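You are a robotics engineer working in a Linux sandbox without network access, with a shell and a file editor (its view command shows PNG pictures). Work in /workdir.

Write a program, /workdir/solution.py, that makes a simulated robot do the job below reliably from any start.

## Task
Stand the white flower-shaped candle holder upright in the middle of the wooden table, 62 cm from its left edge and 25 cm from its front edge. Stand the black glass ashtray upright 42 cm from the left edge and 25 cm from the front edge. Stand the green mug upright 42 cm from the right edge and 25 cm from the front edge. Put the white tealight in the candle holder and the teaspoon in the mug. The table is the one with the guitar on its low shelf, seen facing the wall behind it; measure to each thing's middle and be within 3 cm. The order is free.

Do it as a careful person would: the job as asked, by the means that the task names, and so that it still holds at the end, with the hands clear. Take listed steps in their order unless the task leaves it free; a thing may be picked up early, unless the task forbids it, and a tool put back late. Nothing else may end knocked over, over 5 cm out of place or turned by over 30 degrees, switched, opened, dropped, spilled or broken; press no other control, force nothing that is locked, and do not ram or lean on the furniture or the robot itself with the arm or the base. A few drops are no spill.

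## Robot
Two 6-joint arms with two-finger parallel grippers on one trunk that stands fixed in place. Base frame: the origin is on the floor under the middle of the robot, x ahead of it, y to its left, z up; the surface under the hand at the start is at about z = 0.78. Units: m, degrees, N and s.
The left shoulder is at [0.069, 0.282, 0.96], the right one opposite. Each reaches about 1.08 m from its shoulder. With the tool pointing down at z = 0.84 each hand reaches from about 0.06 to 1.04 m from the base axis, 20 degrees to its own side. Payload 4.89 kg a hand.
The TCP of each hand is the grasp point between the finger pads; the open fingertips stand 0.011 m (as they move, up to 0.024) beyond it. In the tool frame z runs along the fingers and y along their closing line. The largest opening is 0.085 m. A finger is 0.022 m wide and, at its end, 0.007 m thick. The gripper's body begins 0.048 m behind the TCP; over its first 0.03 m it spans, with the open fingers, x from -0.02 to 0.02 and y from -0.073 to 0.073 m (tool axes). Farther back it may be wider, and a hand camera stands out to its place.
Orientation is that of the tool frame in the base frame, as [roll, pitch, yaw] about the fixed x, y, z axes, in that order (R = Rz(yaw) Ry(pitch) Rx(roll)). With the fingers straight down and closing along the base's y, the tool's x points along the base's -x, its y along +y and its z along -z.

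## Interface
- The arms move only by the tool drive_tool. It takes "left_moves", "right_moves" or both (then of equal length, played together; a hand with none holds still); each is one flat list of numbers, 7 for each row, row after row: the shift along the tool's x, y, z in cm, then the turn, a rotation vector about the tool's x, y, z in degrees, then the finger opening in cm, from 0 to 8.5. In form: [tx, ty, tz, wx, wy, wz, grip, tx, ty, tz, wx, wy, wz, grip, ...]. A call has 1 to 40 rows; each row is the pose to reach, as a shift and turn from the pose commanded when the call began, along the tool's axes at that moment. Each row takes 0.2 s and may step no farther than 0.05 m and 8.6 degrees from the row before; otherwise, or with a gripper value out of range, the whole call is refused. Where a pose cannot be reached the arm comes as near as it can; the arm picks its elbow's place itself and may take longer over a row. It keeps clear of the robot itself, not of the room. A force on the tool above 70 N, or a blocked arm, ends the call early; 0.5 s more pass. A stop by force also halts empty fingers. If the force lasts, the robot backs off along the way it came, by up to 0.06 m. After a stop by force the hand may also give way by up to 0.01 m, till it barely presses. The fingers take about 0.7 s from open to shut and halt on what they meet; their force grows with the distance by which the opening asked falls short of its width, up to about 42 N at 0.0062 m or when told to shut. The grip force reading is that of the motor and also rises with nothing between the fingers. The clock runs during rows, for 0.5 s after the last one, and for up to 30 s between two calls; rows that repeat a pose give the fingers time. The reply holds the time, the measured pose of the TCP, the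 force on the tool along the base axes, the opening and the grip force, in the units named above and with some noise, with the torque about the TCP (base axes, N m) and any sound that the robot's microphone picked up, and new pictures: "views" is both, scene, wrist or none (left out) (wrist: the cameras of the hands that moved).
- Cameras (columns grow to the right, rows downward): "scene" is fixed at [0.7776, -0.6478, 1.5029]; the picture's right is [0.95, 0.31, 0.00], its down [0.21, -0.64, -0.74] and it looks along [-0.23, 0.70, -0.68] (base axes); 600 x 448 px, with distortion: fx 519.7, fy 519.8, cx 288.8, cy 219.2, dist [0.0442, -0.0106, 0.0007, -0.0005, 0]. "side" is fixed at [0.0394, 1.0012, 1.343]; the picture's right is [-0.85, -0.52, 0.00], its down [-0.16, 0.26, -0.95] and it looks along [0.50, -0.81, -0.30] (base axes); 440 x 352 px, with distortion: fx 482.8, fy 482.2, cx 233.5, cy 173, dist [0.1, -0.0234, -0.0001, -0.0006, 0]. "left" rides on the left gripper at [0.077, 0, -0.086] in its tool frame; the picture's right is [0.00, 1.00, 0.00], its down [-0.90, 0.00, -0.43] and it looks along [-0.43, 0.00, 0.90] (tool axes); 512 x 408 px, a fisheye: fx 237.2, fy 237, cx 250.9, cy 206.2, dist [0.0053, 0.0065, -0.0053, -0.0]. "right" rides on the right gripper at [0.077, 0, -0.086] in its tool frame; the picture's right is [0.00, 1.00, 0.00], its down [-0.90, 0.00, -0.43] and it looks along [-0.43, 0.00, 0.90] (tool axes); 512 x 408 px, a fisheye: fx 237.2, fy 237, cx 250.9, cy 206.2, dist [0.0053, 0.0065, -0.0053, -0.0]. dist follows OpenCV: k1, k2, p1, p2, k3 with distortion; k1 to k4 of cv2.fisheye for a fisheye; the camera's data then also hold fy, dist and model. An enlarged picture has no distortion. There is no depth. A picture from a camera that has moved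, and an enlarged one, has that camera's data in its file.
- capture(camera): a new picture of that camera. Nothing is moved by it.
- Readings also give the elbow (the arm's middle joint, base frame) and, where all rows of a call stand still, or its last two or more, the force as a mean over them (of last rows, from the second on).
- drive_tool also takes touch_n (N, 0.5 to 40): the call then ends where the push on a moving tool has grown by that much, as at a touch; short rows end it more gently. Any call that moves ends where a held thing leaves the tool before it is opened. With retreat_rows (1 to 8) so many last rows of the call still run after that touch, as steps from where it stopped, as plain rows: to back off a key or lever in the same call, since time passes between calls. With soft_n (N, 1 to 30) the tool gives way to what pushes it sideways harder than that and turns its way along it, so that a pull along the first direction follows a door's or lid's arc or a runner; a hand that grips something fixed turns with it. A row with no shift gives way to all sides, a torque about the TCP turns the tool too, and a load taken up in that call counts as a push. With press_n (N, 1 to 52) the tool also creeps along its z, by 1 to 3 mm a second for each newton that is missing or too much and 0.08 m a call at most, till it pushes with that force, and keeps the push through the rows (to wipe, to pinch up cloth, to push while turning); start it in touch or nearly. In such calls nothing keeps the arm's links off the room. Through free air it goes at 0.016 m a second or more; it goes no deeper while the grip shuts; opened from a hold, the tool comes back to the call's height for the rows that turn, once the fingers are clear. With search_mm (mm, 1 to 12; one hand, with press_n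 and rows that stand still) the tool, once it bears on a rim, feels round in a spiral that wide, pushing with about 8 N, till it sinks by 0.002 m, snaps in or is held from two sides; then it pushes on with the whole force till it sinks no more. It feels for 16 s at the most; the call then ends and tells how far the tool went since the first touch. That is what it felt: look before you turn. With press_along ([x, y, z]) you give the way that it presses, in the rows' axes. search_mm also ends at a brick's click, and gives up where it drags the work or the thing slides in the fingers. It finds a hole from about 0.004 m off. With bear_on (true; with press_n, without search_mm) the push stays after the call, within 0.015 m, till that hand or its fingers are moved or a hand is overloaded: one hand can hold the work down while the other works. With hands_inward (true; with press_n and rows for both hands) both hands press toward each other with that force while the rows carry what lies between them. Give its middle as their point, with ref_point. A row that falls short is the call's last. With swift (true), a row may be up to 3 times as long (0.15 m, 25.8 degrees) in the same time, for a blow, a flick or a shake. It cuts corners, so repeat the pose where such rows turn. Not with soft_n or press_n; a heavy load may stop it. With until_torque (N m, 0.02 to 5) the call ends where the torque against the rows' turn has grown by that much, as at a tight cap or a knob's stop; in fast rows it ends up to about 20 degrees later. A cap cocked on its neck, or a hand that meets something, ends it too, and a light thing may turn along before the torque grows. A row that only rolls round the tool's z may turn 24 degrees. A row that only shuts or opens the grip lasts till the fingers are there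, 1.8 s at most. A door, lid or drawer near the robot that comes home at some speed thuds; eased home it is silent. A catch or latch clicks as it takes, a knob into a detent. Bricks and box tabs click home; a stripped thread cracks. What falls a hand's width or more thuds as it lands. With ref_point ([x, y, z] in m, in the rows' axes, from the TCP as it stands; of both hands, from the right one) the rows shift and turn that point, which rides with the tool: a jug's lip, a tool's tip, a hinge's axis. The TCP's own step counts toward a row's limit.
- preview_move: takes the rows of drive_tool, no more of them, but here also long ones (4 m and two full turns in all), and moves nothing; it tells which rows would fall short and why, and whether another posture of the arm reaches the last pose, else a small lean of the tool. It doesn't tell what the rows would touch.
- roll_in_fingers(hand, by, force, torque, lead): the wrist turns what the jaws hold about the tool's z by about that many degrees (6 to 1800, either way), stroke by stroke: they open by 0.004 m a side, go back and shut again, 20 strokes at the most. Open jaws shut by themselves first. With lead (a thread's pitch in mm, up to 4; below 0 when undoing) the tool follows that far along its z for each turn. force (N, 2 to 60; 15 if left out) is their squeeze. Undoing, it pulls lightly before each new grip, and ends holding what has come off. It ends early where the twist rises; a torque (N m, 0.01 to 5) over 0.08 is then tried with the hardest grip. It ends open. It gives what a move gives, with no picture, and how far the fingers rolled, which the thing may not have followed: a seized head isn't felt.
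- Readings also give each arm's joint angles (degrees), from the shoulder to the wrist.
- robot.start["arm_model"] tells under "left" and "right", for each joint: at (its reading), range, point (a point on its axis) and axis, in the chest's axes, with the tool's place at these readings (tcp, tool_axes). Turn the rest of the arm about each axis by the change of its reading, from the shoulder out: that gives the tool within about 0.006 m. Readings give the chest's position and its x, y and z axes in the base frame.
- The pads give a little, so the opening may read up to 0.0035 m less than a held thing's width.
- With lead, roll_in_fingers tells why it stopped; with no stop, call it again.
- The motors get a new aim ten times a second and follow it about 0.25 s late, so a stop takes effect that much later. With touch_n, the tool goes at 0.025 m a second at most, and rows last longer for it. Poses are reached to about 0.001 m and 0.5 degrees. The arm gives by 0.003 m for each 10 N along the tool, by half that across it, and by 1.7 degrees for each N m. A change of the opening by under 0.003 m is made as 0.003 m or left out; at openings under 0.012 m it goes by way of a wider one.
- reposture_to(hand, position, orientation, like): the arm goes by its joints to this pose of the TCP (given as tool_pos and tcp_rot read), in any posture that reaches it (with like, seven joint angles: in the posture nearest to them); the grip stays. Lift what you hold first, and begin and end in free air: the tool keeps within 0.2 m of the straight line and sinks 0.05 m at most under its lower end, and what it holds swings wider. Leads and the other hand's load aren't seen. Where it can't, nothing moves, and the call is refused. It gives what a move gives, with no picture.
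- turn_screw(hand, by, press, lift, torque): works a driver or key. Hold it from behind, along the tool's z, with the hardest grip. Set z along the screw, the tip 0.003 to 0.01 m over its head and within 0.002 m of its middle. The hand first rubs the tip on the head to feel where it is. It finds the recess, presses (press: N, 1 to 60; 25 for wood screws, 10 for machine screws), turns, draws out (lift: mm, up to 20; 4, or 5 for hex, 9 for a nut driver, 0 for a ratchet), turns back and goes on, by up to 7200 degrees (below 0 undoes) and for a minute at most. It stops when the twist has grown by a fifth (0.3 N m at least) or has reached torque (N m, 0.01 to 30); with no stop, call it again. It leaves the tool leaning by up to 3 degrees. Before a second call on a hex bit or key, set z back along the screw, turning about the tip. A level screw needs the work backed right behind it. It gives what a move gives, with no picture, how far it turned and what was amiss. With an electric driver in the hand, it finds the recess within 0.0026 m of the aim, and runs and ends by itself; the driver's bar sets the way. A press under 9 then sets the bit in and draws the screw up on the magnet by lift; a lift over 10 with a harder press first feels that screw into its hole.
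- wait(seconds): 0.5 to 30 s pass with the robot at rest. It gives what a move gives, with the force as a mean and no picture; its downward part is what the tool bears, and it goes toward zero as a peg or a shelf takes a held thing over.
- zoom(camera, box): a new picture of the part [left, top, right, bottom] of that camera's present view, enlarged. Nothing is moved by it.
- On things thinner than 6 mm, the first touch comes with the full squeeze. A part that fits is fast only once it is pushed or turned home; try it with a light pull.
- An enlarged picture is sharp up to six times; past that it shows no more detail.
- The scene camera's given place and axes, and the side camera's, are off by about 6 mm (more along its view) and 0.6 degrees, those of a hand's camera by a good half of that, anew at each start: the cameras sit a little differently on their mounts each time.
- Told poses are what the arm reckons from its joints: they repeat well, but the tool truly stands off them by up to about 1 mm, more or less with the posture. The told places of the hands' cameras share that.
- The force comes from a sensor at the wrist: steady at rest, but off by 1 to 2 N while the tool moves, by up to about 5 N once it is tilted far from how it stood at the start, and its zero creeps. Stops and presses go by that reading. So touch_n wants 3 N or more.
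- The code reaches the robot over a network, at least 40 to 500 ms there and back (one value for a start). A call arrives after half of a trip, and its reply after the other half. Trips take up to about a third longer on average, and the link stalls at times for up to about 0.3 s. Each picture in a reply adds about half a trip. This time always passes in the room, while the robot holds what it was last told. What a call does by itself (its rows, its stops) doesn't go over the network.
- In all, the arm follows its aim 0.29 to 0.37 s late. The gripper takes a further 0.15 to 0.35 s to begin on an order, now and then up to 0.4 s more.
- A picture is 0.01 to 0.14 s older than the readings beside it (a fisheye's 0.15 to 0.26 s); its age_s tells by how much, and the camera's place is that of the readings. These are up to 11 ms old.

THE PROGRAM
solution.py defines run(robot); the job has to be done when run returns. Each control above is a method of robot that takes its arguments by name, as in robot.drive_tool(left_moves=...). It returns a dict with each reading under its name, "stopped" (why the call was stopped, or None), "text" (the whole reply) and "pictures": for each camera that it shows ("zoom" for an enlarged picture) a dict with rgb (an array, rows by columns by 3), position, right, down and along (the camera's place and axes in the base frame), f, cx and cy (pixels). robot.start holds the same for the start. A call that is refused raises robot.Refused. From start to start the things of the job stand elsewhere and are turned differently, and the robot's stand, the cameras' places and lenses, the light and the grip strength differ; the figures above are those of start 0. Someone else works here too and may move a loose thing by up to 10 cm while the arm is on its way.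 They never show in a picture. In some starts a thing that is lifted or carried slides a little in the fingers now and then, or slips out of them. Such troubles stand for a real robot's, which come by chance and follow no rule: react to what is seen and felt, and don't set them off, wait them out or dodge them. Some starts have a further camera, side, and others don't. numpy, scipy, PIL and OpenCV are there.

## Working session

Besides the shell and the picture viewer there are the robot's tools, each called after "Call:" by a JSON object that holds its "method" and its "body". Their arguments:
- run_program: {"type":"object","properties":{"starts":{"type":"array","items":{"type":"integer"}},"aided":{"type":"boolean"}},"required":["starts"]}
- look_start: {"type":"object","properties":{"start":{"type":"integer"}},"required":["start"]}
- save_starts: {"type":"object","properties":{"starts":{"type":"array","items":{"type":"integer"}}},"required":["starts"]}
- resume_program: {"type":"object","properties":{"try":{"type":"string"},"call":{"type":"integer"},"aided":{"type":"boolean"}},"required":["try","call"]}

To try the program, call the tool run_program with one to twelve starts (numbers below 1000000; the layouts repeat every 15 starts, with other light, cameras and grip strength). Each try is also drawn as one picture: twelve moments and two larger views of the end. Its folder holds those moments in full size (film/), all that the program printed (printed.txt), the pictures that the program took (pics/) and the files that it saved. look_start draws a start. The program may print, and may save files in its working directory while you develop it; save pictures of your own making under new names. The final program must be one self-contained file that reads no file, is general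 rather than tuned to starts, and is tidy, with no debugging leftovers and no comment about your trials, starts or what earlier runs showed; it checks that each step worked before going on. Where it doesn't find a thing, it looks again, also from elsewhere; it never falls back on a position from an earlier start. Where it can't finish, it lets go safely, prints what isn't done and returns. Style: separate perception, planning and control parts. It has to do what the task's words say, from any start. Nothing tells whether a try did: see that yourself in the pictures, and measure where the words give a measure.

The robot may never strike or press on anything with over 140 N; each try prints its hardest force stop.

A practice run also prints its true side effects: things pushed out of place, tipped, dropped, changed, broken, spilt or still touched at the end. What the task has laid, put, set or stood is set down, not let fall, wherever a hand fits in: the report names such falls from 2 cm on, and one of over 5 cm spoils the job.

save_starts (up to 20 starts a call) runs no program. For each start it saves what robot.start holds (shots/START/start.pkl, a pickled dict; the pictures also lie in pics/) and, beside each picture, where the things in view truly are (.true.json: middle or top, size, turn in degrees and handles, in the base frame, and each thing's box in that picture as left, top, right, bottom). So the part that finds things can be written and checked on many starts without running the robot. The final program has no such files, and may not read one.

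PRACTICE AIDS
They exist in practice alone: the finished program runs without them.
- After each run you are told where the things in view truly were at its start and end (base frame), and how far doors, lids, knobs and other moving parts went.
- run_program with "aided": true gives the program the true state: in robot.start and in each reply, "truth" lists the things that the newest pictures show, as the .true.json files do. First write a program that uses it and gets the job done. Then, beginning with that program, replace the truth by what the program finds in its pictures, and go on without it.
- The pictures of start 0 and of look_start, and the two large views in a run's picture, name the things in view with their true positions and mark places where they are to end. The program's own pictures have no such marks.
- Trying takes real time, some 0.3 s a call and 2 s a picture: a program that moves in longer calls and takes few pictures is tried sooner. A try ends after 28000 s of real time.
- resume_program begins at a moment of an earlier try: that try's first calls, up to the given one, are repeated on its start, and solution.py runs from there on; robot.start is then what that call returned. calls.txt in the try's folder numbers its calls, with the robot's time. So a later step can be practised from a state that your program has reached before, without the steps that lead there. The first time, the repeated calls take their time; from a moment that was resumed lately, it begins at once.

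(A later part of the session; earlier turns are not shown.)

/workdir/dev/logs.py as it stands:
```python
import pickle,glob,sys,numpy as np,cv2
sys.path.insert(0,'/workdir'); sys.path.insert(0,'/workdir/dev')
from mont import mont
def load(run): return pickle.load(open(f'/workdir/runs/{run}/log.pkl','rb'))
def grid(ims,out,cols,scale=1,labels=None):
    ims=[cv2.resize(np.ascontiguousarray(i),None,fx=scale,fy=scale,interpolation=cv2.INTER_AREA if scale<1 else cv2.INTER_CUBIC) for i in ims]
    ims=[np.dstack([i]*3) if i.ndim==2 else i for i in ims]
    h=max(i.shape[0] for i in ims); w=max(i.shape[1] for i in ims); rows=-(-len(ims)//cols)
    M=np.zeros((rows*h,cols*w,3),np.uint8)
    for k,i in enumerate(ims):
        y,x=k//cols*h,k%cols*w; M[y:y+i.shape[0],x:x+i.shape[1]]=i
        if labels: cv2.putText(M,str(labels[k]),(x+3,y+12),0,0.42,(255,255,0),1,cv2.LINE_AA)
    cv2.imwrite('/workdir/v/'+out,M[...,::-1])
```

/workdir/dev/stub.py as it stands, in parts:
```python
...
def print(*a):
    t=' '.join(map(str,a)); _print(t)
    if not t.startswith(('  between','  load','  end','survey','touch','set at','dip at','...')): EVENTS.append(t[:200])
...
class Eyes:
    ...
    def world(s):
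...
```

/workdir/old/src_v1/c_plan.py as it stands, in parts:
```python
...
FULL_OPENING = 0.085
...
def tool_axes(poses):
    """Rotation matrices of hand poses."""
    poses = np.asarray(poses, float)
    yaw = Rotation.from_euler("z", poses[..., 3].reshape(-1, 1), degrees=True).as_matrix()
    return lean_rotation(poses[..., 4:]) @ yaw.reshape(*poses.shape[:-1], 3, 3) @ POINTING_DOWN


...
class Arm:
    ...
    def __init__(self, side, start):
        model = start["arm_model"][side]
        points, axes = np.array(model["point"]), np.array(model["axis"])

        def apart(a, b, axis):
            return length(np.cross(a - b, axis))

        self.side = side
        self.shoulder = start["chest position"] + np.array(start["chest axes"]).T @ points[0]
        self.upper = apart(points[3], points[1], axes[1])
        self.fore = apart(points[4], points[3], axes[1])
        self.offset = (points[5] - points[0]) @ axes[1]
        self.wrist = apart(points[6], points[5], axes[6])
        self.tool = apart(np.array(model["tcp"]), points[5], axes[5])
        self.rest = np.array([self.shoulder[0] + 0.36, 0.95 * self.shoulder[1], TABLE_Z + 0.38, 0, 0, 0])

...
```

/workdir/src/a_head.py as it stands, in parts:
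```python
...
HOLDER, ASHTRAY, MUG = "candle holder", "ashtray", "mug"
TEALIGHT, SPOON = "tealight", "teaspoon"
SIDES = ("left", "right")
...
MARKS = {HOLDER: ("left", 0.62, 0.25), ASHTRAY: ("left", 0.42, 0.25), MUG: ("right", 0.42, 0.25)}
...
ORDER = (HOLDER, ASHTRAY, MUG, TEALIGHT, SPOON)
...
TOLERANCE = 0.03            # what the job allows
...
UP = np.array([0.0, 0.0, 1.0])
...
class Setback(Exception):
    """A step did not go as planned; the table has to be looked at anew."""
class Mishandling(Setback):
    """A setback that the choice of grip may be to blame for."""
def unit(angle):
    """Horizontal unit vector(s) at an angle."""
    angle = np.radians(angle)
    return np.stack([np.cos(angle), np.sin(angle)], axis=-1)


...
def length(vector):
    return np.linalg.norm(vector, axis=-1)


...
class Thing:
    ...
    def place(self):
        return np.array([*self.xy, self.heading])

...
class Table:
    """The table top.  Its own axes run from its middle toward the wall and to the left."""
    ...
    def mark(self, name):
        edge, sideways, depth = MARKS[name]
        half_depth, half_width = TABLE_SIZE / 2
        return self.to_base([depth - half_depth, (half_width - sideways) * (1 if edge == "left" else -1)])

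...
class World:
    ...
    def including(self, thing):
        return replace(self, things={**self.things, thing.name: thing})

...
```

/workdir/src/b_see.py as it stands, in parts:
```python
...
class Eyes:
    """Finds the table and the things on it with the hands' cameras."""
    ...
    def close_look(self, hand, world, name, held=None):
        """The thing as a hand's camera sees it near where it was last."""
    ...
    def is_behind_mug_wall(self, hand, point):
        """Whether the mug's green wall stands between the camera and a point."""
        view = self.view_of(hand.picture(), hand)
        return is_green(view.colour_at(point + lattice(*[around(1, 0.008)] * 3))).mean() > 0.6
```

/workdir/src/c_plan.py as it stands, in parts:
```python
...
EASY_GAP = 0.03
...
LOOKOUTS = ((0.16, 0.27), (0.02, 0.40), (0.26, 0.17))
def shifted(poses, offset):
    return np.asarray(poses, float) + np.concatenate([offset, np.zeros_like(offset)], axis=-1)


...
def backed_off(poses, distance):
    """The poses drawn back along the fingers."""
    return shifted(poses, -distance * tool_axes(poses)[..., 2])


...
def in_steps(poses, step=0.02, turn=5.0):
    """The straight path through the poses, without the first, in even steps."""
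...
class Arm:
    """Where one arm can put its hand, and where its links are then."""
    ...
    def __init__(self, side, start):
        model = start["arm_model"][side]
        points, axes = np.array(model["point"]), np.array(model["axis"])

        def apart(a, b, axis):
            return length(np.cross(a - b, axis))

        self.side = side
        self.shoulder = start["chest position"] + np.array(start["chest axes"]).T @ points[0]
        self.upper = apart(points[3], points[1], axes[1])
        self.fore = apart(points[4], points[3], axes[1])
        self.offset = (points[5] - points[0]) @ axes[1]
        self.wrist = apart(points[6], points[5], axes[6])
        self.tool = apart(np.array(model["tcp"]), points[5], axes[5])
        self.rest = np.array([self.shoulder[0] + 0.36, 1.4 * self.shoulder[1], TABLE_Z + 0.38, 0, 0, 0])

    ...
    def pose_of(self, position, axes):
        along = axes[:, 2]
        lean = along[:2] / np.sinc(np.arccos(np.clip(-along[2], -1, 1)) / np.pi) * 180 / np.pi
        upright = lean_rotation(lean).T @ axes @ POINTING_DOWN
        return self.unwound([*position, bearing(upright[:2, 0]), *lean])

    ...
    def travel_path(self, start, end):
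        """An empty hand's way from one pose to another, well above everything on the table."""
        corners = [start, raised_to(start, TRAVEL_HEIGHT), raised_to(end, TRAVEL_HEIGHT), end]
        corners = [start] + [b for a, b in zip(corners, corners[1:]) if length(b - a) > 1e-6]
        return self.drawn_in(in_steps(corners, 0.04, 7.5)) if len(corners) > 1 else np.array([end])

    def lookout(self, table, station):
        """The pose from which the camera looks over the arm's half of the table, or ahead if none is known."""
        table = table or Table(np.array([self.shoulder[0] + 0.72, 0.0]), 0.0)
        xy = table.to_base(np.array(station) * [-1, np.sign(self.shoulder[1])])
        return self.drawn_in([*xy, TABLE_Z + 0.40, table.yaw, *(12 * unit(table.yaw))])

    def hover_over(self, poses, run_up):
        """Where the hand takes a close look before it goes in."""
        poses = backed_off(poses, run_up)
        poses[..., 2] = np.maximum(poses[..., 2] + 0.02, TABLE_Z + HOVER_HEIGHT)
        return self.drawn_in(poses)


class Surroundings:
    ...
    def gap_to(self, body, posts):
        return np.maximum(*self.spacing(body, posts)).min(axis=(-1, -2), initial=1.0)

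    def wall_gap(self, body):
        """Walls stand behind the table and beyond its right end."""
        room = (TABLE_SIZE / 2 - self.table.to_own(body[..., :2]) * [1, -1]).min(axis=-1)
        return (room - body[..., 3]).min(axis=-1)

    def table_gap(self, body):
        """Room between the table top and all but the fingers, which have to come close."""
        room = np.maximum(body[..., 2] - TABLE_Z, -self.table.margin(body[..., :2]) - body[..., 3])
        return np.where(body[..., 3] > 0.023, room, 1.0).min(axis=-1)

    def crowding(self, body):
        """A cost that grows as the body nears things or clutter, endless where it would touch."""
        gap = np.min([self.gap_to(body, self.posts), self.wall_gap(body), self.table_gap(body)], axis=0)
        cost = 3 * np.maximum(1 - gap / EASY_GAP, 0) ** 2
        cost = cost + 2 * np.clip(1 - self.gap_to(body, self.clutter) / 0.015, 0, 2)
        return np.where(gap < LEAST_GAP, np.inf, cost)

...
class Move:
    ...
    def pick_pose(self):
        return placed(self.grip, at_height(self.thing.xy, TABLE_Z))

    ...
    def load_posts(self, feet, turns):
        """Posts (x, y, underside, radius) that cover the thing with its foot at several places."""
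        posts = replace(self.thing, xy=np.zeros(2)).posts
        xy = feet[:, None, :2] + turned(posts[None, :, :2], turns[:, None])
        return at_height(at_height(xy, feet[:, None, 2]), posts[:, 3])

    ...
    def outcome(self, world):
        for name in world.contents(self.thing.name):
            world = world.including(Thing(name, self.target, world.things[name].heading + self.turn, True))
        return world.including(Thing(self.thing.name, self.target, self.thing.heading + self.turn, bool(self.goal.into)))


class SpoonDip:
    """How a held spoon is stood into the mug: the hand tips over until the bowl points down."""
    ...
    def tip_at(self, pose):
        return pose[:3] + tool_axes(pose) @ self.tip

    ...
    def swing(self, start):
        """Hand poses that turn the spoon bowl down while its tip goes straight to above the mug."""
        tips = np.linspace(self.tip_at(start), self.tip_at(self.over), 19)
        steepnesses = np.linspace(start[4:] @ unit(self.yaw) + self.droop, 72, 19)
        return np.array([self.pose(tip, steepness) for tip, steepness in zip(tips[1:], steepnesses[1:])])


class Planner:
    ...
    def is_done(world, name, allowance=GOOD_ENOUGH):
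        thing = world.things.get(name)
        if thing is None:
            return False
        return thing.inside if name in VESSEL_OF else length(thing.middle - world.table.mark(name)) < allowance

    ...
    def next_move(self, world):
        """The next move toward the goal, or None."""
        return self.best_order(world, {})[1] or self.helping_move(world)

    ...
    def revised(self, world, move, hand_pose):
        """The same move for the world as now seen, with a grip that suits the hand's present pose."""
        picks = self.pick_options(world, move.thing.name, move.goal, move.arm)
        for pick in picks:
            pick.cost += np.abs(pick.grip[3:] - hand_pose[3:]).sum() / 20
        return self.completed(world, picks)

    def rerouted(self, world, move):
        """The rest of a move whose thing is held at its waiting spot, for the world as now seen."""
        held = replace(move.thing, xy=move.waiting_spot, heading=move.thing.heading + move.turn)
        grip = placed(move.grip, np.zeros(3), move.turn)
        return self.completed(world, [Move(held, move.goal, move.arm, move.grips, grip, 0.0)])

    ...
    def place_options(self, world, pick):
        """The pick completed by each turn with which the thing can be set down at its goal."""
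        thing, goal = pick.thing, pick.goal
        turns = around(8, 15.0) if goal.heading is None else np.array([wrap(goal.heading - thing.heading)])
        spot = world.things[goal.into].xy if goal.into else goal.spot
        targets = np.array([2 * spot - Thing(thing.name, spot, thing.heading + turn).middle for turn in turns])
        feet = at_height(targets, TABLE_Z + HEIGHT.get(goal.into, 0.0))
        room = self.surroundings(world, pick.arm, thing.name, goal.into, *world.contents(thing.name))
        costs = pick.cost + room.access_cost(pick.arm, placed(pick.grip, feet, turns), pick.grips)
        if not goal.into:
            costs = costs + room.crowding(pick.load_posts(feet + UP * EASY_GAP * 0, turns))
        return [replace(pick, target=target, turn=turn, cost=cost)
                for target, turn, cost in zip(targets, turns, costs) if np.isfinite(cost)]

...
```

```bash
cd /workdir && python3 - <<'E'
s=open('src/c_plan.py').read()
s=s.replace("1.4 * self.shoulder[1]","0.95 * self.shoulder[1]")
s=s.replace('''    def crowding(self, body):
        """A cost that grows as the body nears things or clutter, endless where it would touch."""
        gap = np.min([self.gap_to(body, self.posts), self.wall_gap(body), self.table_gap(body)], axis=0)
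''','''    def crowding(self, body, on_table=False):
        """A cost that grows as the body nears anything, endless where it would touch."""
        gap = np.minimum(self.gap_to(body, self.posts), self.wall_gap(body))
        if not on_table:
            gap = np.minimum(gap, self.table_gap(body))
''')
s=s.replace("room.crowding(pick.load_posts(feet + UP * EASY_GAP * 0, turns))","room.crowding(pick.load_posts(feet, turns), on_table=True)")
open('src/c_plan.py','w').write(s)
E
cat > src/d_ctl.py <<'E'
# ============================================================================
# Control
# ============================================================================

class Hand:
    """One arm with its gripper and camera."""

    MOST_ROWS = 39              # and one to settle
    SHUT_ON_NOTHING = 0.0012

    def __init__(self, robot, side):
        self.robot, self.side, self.arm = robot, side, Arm(side, robot.start)
        self.reading = robot.start
        self.asked_opening = FULL_OPENING
        self.is_holding = False
        self.trail = []         # the poses passed since the last grasp

    @property
    def pose(self):
        axes = Rotation.from_euler("xyz", self.reading[self.side + "_tcp_rot"], degrees=True).as_matrix()
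        return self.arm.pose_of(np.array(self.reading[self.side + "_tool_pos"]), axes)

    @property
    def opening(self):
        return self.reading[self.side + "_finger_gap"]

    def call(self, control, **arguments):
        try:
            return getattr(self.robot, control)(**arguments)
        except self.robot.Refused as refusal:
            raise Setback(f"{control} was refused: {refusal}") from refusal

    def picture(self):
        return self.call("capture", camera=self.side)["pictures"][self.side]

    def enlarged(self, box):
        return self.call("zoom", camera=self.side, box=box)["pictures"]["zoom"]

    def send(self, poses, **options):
        here = self.pose
        axes = tool_axes(here)
        shifts = (poses[:, :3] - here[:3]) @ axes * 100
        turns = np.degrees(Rotation.from_matrix(axes.T @ tool_axes(poses)).as_rotvec())
        rows = np.column_stack([shifts, turns, np.full(len(poses), self.asked_opening * 100)])
        self.reading = self.call("drive_tool", **{self.side + "_moves": rows.ravel().tolist()}, **options)

    def follow(self, path, touch=None):
        """Go through the poses.  With touch (N) stop at a contact, and tell whether there was one."""
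        while len(path):
            path = in_steps([self.pose, *path], 0.045, 8.0)
            part, path = path[:self.MOST_ROWS], path[self.MOST_ROWS:]
            if touch:
                self.send(part, touch_n=touch)
            else:
                self.send(np.vstack([part, part[-1]]))
            errors = (part - self.pose) * [1, 1, 1, 0.002, 0.002, 0.002]
            self.trail.extend(part[:length(errors).argmin() + 1])
            self.check_hold()
            stopped = self.reading["stopped"]
            if stopped and touch and "blocked" not in stopped:
                return True
            if stopped or length(errors[-1]) > 0.012:
                raise Mishandling(f"the {self.side} arm did not get to its pose ({stopped or 'it fell short'})")
        return False

    def go(self, pose, step=0.02):
        self.follow(in_steps([self.pose, pose], step))

    def travel(self, pose):
        self.follow(self.arm.travel_path(self.pose, pose))

    def feel(self, pose, step=0.005, force=5.0):
        """Go toward a pose; True if something resists twice at the same place and so ends the way."""
        stopped_at = None
        while self.follow(in_steps([self.pose, pose], step), force):
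            if stopped_at is not None and length(self.pose[:3] - stopped_at[:3]) < 0.002:
                return True
            stopped_at, step, force = self.pose, min(step, 0.002), min(force, 3.5)
        return False

    def lower(self, depth):
        """Feel the way straight down; True if the hand or its load comes to rest on something."""
        return self.feel(shifted(self.pose, -UP * depth), 0.002, 3.0)

    def set_opening(self, opening):
        self.asked_opening = opening
        self.send(self.pose[None])

    def grasp(self, grips):
        self.set_opening(0.0)
        if not grips.width[0] <= self.opening <= grips.width[1]:
            raise Mishandling(f"the fingers shut to {self.opening * 1000:.0f} mm, which is no hold on it")
        if grips.slack:
            self.asked_opening = self.opening - grips.slack
        self.is_holding, self.trail = True, [self.pose]

    def release(self, opening):
        self.is_holding = False
        self.set_opening(opening)

    def check_hold(self):
        is_empty = self.opening < self.SHUT_ON_NOTHING or self.reading[self.side + "_finger_force"] < 3.0
        if self.is_holding and (is_empty or "left the tool" in (self.reading["stopped"] or "")):
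            self.is_holding = False
            raise Setback(f"it slipped out of the {self.side} hand")


class Job:
    MOST_ROUNDS = 24

    def __init__(self, robot):
        self.hands = {side: Hand(robot, side) for side in SIDES}
        self.planner = Planner({side: hand.arm for side, hand in self.hands.items()})
        self.eyes = Eyes(self.hands)
        self.world = None
        self.working_side = SIDES[0]

    def run(self):
        self.survey()
        for _ in range(self.MOST_ROUNDS):
            move = self.world and self.planner.next_move(self.world)
            if not move:
                break
            self.attempt(move)
            self.survey()
        for hand in self.hands_in_turn():
            self.despite_setbacks(hand.travel, hand.arm.rest)
        self.report()

    def report(self):
        undone = [name for name in ORDER if not (self.world and self.planner.is_done(self.world, name, TOLERANCE))]
        for name in undone:
            is_seen = self.world and name in self.world.things
            print(f"Not done: the {name} " + ("is not in its place." if is_seen else "was not found."))
        if not undone:
            print("The table is laid.")

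    @staticmethod
    def despite_setbacks(step, *arguments):
        try:
            return step(*arguments)
        except Setback as setback:
            print(f"Going on, though {setback}.")
            return None

    def hands_in_turn(self):
        """The hand that worked last comes first, since it may be on the other's side."""
        return sorted(self.hands.values(), key=lambda hand: hand.side != self.working_side)

    def survey(self):
        """Look over the table, from further lookouts too while a thing is missing."""
        found = {}
        for station in LOOKOUTS:
            for hand in self.hands_in_turn():
                hand.asked_opening = FULL_OPENING
                self.despite_setbacks(hand.travel, hand.arm.lookout(self.world and self.world.table, station))
            self.world = self.despite_setbacks(self.eyes.survey, found) or self.world and World(self.world.table, found)
            found = self.world.things if self.world else {}
            if len(found) == len(ORDER):
                break

    # ---- one move -------------------------------------------------------------

    def attempt(self, move):
        self.working_side = move.arm.side
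        hand, idle = self.hands_in_turn()
        try:
            idle.travel(idle.arm.rest)
            move = self.approach(hand, move)
            self.take(hand, move)
            move = self.carry(hand, move)
            if move.goal.into == MUG:
                self.dip_spoon(hand, move)
            else:
                self.set_down(hand, move)
        except Setback as setback:
            print(f"The {move.thing.name}: {setback}.")
            if isinstance(setback, Mishandling):
                self.planner.failures.append(move)
            if hand.is_holding:
                self.despite_setbacks(hand.follow, hand.trail[:0:-1])
            if hand.is_holding:
                self.despite_setbacks(hand.lower, hand.pose[2] - hand.trail[0][2] + 0.02)
        self.despite_setbacks(self.let_go, hand, move.grips)

    def look_again(self, hand, name, held=None):
        """Bring a thing's place up to date."""
        self.world = self.world.including(self.eyes.close_look(hand, self.world, name, held))
        return self.world.things[name]

    def approach(self, hand, move):
        """Hover over the thing and look again, until it is where the grip expects it."""
        hand.asked_opening = move.grips.opening
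        for _ in range(4):
            hand.travel(hand.arm.hover_over(move.pick_pose, move.grips.run_up))
            self.look_again(hand, move.thing.name)
            earlier, move = move, self.planner.revised(self.world, move, hand.pose)
            if move is None:
                self.planner.failures.append(earlier)
                raise Setback("it cannot be taken as planned")
            change = move.pick_pose - earlier.pick_pose
            if length(change[:3]) < 0.02 and length(change[3:]) < 12:
                return move
        raise Setback("it does not stay in one place")

    def take(self, hand, move):
        pose, grips = move.pick_pose, move.grips
        hand.go(backed_off(pose, grips.run_up))
        if length(self.look_again(hand, move.thing.name).xy - move.thing.xy) > 0.016:
            raise Setback("it has been moved")
        if hand.feel(shifted(pose, UP * 0.005) if grips.ease else pose):
            raise Mishandling("the fingers met something on the way in")
        if grips.ease:
            if not hand.lower(0.02):
                raise Mishandling("the fingers did not find the table")
            hand.go(shifted(hand.pose, UP * grips.ease))
        hand.grasp(grips)

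    def carry(self, hand, move):
        """Bring the thing over its spot, or beside its vessel, which is then looked at once more."""
        for _ in range(3):
            hand.go(move.path[0], 0.008)
            hand.follow(move.path[1:])
            if not move.goal.into:
                return move
            vessel = self.look_again(hand, move.goal.into, held=move.thing.name)
            if length(vessel.xy - move.target) < 0.016:
                return replace(move, target=vessel.xy)
            move = self.planner.is_done(self.world, vessel.name) and self.planner.rerouted(self.world, move)
            if not move:
                break
        raise Setback("its vessel has been moved")

    @staticmethod
    def set_down(hand, move):
        pose = move.place_pose
        height = hand.pose[2] - pose[2]
        hand.go(shifted(pose, UP * height), 0.012)
        if not hand.lower(height + 0.015):
            raise Mishandling("nothing bears it where it is to stand")

    def dip_spoon(self, hand, move):
        dip = SpoonDip(move)
        hand.follow(dip.swing(hand.pose))
        if hand.feel(dip.inside, force=3.5):
            raise Mishandling("it met the mug's rim")
        if not self.eyes.is_behind_mug_wall(hand, dip.tip_at(hand.pose)):
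            raise Mishandling("it is not in the mug's mouth")
        if not hand.feel(shifted(dip.bottom, UP * 0.012), force=3.5):
            hand.lower(0.02)

    @staticmethod
    def let_go(hand, grips):
        """Open the fingers, unless they are empty, and draw them away."""
        if hand.opening > hand.SHUT_ON_NOTHING:
            hand.release(max(grips.opening, min(hand.opening + 0.006, FULL_OPENING)))
        hand.go(backed_off(hand.pose, grips.run_up), 0.01)


def run(robot):
    Job(robot).run()
E
cat > dev/tplan.py <<'E'
import pickle,json,glob,sys,time
exec(open('/workdir/dev/env.py').read())
NAMES={'tealight holder':HOLDER,'glass ashtray':ASHTRAY,'mug':MUG,'unlit tealight':TEALIGHT,'teaspoon':SPOON}
def world_of(i):
    T={}
    for f in glob.glob(f'/workdir/shots/{i}/pics/*.true.json'):
        for t in json.load(open(f))['things']: T[t['name']]=t
    c=T['guitar table']['top']; w=World(Table(np.array(c[:2]),0.0))
    for k,n in NAMES.items():
        xy=np.array(T[k]['centre'][:2]); 
        if n==MUG: xy=xy-0.019*unit(T[k]['yaw'])
        w.things[n]=Thing(n,xy,T[k]['yaw'])
    w.clutter=np.array([[c[0]+0.14,c[1]-0.25,0.80,0.02],[c[0]+0.18,c[1]-0.25,0.79,0.02],[c[0]+0.16,c[1]-0.33,0.85,0.02]])
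    return w
def simulate(P,w):
    out=[]
    for k in range(10):
        t=time.time(); m=P.next_move(w)
        if m is None: break
        path=m.path; park='*' if m.goal.spot is not None and (m.thing.name not in MARKS or length(m.goal.spot-w.table.mark(m.thing.name))>1e-6) else ''
        out.append(f"{park}{m.thing.name[:3]}:{m.arm.side[0]} c{m.cost:.1f} y{m.grip[3]:.0f} l{length(m.grip[4:]):.0f} t{m.turn:.0f} h{(path[:,2].max()-m.pick_pose[2])*100:.0f} {time.time()-t:.0f}s")
        w=m.outcome(w)
    return all(P.is_done(w,n) for n in ORDER),out
def planner(i):
    s=pickle.load(open(f'/workdir/shots/{i}/start.pkl','rb')); return Planner({k:Arm(k,s) for k in SIDES})
if __name__=='__main__':
  for i in range(15):
    ok,out=simulate(planner(i),world_of(i)); print(i,ok,' | '.join(out))
E
time python3 dev/tplan.py
```

```text
0 True can:r c1.0 y-60 l57 t0 h2 3s | ash:l c0.0 y-0 l0 t0 h2 2s | mug:r c0.0 y-0 l0 t0 h2 1s | tea:r c0.3 y75 l0 t0 h7 0s | tea:r c1.3 y173 l33 t-53 h12 0s
1 True can:r c0.8 y158 l57 t-30 h2 7s | ash:l c0.0 y-15 l0 t0 h2 5s | tea:l c0.3 y-150 l0 t0 h7 2s | mug:r c0.0 y0 l0 t0 h2 1s | *tea:r c1.3 y5 l18 t60 h2 5s | tea:r c0.4 y-115 l33 t-5 h12 0s
2 True can:r c0.7 y-60 l57 t0 h2 5s | ash:l c0.0 y-0 l0 t0 h2 4s | mug:r c0.0 y15 l0 t0 h2 3s | tea:l c0.2 y75 l0 t0 h7 2s | tea:r c0.2 y-20 l18 t5 h12 0s
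3 True mug:r c0.0 y15 l0 t0 h2 8s | tea:r c0.2 y-39 l18 t24 h12 6s | can:l c1.2 y-98 l57 t-45 h2 1s | tea:r c0.2 y60 l0 t0 h7 0s | ash:l c0.0 y0 l0 t0 h2 0s
4 True mug:r c0.0 y-0 l0 t0 h2 3s | tea:r c0.5 y88 l33 t2 h12 2s | can:l c1.8 y-120 l57 t-30 h2 1s | tea:r c1.2 y60 l0 t0 h7 0s | ash:l c0.0 y0 l0 t0 h2 0s
5 True mug:r c0.1 y-60 l0 t0 h2 7s | tea:r c1.3 y-6 l0 t-9 h12 4s | can:l c0.7 y75 l57 t0 h2 2s | tea:l c1.0 y60 l0 t0 h7 1s | ash:l c0.0 y-0 l0 t0 h2 0s
6 True can:l c0.9 y60 l57 t15 h2 10s | ash:l c0.0 y-0 l0 t0 h2 6s | mug:r c0.0 y-0 l0 t0 h2 3s | tea:r c0.2 y75 l0 t0 h7 2s | tea:r c2.3 y94 l0 t-109 h12 1s
7 True mug:r c0.0 y-0 l0 t0 h2 7s | can:l c1.3 y-120 l57 t-30 h2 5s | tea:r c0.2 y30 l0 t0 h7 2s | ash:l c0.0 y0 l0 t0 h2 0s | tea:r c1.0 y169 l33 t-49 h12 0s
8 True can:l c0.8 y97 l57 t0 h2 8s | ash:l c0.0 y0 l0 t0 h2 5s | mug:r c0.0 y15 l0 t0 h2 3s | tea:l c1.0 y75 l0 t0 h7 2s | *tea:l c1.4 y-91 l18 t0 h2 24s | tea:r c0.7 y89 l33 t1 h12 0s
9 True mug:r c0.2 y15 l0 t0 h2 5s | tea:r c2.8 y8 l12 t-23 h12 4s | can:l c1.6 y52 l57 t15 h2 2s | ash:l c0.0 y0 l0 t0 h2 1s | tea:r c2.3 y15 l0 t0 h8 1s
10 True mug:r c0.4 y15 l0 t0 h2 7s | tea:r c3.7 y-16 l0 t1 h12 3s | can:l c0.7 y82 l57 t0 h2 1s | ash:l c0.0 y0 l0 t0 h2 1s | tea:r c0.4 y75 l0 t0 h7 0s
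11 True can:l c0.7 y60 l57 t0 h2 3s | ash:l c0.0 y0 l0 t0 h2 2s | tea:r c0.1 y-90 l0 t0 h7 1s | mug:r c0.0 y15 l0 t0 h2 0s | tea:r c1.1 y175 l33 t-55 h12 0s
12 True mug:r c0.0 y0 l0 t0 h2 6s | tea:r c0.5 y89 l33 t1 h12 4s | can:l c0.8 y90 l57 t0 h2 1s | ash:l c0.0 y-0 l0 t0 h2 1s | tea:r c0.3 y120 l0 t0 h7 1s
13 True can:l c0.7 y68 l57 t0 h2 6s | ash:l c0.0 y-0 l0 t0 h2 4s | mug:r c0.0 y30 l0 t0 h2 2s | tea:r c0.1 y90 l0 t0 h7 1s | tea:r c0.5 y69 l33 t-24 h12 0s
14 True mug:r c0.0 y-0 l0 t0 h2 2s | tea:r c1.7 y9 l0 t-24 h12 2s | can:l c0.7 y75 l57 t0 h2 2s | tea:l c1.0 y60 l0 t0 h7 1s | ash:l c0.0 y0 l0 t0 h2 0s
real	3m38.792s
user	3m37.866s
sys	0m0.996s
```

```bash
cd /workdir && wc -l src/*.py && cat src/a_head.py
```

```text
  182 src/a_head.py
  487 src/b_see.py
  595 src/c_plan.py
  261 src/d_ctl.py
 1525 total
"""Lay out the guitar table: candle holder, ashtray and mug on their marks,
the tealight in the holder and the teaspoon in the mug.

The program works in rounds: look over the table with both hand cameras, choose
one move, carry it out, and look again, until the pictures show the job done.

Units are metres, degrees and newtons, in the robot's base frame.  A hand pose
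is the vector [x, y, z, yaw, lean_x, lean_y]: the hand points straight down,
is turned by yaw about the vertical, and is then tipped so that its fingers
point toward (lean_x, lean_y) by as many degrees as that vector is long.
"""
from copy import copy
from dataclasses import dataclass, field, replace
from itertools import islice, product

import cv2
import numpy as np
from scipy import ndimage
from scipy.spatial.transform import Rotation

# ============================================================================
# The job, its things and the hand
# ============================================================================

HOLDER, ASHTRAY, MUG = "candle holder", "ashtray", "mug"
TEALIGHT, SPOON = "tealight", "teaspoon"
SIDES = ("left", "right")

# Where each vessel belongs: (side edge, distance from it, distance from the front edge).
MARKS = {HOLDER: ("left", 0.62, 0.25), ASHTRAY: ("left", 0.42, 0.25), MUG: ("right", 0.42, 0.25)}
VESSEL_OF = {TEALIGHT: HOLDER, SPOON: MUG}
ORDER = (HOLDER, ASHTRAY, MUG, TEALIGHT, SPOON)
GOOD_ENOUGH = 0.014         # a vessel this near its mark is left alone
TOLERANCE = 0.03            # what the job allows

TABLE_Z = 0.78
TABLE_SIZE = np.array([0.50, 1.24])     # depth and width: the holder's mark is its middle
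RADIUS = {HOLDER: 0.050, ASHTRAY: 0.050, MUG: 0.039, TEALIGHT: 0.019, SPOON: 0.070}
HEIGHT = {HOLDER: 0.050, ASHTRAY: 0.045, MUG: 0.095, TEALIGHT: 0.015, SPOON: 0.014}
MUG_HANDLE_REACH = 0.077    # from the mug's axis to the end of its handle
MUG_FLOOR = 0.007

FULL_OPENING = 0.085
FINGER_HALF_WIDTH = 0.011
UP = np.array([0.0, 0.0, 1.0])
POINTING_DOWN = np.diag([-1.0, 1.0, -1.0])


class Setback(Exception):
    """A step did not go as planned; the table has to be looked at anew."""


class Mishandling(Setback):
    """A setback that the choice of grip may be to blame for."""


def unit(angle):
    """Horizontal unit vector(s) at an angle."""
    angle = np.radians(angle)
    return np.stack([np.cos(angle), np.sin(angle)], axis=-1)


def bearing(vector):
    vector = np.asarray(vector)
    return np.degrees(np.arctan2(vector[..., 1], vector[..., 0]))


def wrap(angle):
    return (angle + 180.0) % 360.0 - 180.0


def length(vector):
    return np.linalg.norm(vector, axis=-1)


def turned(points, angle):
    """Plane points turned about the origin."""
    points, (cos, sin) = np.asarray(points), np.moveaxis(unit(angle), -1, 0)
    return np.stack([cos * points[..., 0] - sin * points[..., 1],
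                     sin * points[..., 0] + cos * points[..., 1]], axis=-1)


def at_height(points, z):
    points = np.asarray(points, float)
    return np.concatenate([points, np.broadcast_to(z, points.shape[:-1])[..., None]], axis=-1)


def lattice(*axes):
    return np.stack(np.meshgrid(*axes), axis=-1).reshape(-1, len(axes))


def lean_rotation(lean):
    lean = np.asarray(lean, float)
    axis = np.stack([lean[..., 1], -lean[..., 0], np.zeros(lean.shape[:-1])], axis=-1)
    matrix = Rotation.from_rotvec(np.radians(axis).reshape(-1, 3)).as_matrix()
    return matrix.reshape(*lean.shape[:-1], 3, 3)


def tool_axes(poses):
    """Rotation matrices of hand poses."""
    poses = np.asarray(poses, float)
    yaw = Rotation.from_rotvec(np.radians(poses[..., 3]).reshape(-1, 1) * UP).as_matrix()
    return lean_rotation(poses[..., 4:]) @ yaw.reshape(*poses.shape[:-1], 3, 3) @ POINTING_DOWN


def fingertip_reach(opening):
    """How far the fingertips stand beyond the grasp point."""
    return np.interp(opening, [0.0, 0.03, 0.05, 0.07, 0.085], [0.024, 0.023, 0.021, 0.0165, 0.011])


@dataclass
class Thing:
    name: str
    xy: np.ndarray
    heading: float = 0.0    # the way the mug's handle or the spoon's bowl points
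    inside: bool = False    # it lies in its vessel

    @property
    def place(self):
        return np.array([*self.xy, self.heading])

    @property
    def middle(self):
        """For the mug: halfway between its axis and the middle of its outline with the handle."""
        beyond = (MUG_HANDLE_REACH - RADIUS[MUG]) / 4 if self.name == MUG else 0.0
        return self.xy + beyond * unit(self.heading)

    @property
    def posts(self):
        """Upright posts (x, y, top, radius) that cover it."""
        top = HEIGHT[self.name] + (HEIGHT[VESSEL_OF[self.name]] if self.inside else 0.0)
        shape = [(0.0, RADIUS[self.name])]
        if self.name == MUG:
            shape += [(0.048, 0.012), (MUG_HANDLE_REACH - 0.012, 0.012)]
        elif self.name == SPOON and self.inside:
            top, shape = 0.135, [(out, 0.012) for out in (-0.025, -0.045, -0.06)]
        elif self.name == SPOON:
            shape = [(out, 0.01) for out in (-0.06, -0.04, -0.02, 0.0, 0.02)] + [(0.048, 0.022)]
        return np.array([(*(self.xy + out * unit(self.heading)), TABLE_Z + top, radius) for out, radius in shape])


@dataclass
class Table:
    """The table top.  Its own axes run from its middle toward the wall and to the left."""
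    middle: np.ndarray
    yaw: float

    def to_base(self, points):
        return self.middle + turned(points, self.yaw)

    def to_own(self, points):
        return turned(points - self.middle, -self.yaw)

    def margin(self, points):
        """How far inside the edges the points lie."""
        return (TABLE_SIZE / 2 - np.abs(self.to_own(points))).min(axis=-1)

    def mark(self, name):
        edge, sideways, depth = MARKS[name]
        half_depth, half_width = TABLE_SIZE / 2
        return self.to_base([depth - half_depth, (half_width - sideways) * (1 if edge == "left" else -1)])

    def grid(self, spacing, margin=0.0):
        return self.to_base(lattice(*[np.arange(margin - half, half - margin, spacing) for half in TABLE_SIZE / 2]))


@dataclass
class World:
    table: Table
    things: dict = field(default_factory=dict)
    clutter: np.ndarray = field(default_factory=lambda: np.zeros((0, 4)))   # posts, as those of a thing

    def including(self, thing):
        return replace(self, things={**self.things, thing.name: thing})

    def without(self, *names):
        return replace(self, things={name: thing for name, thing in self.things.items() if name not in names})

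    def contents(self, vessel):
        return [name for name, thing in self.things.items() if thing.inside and VESSEL_OF[name] == vessel]
```

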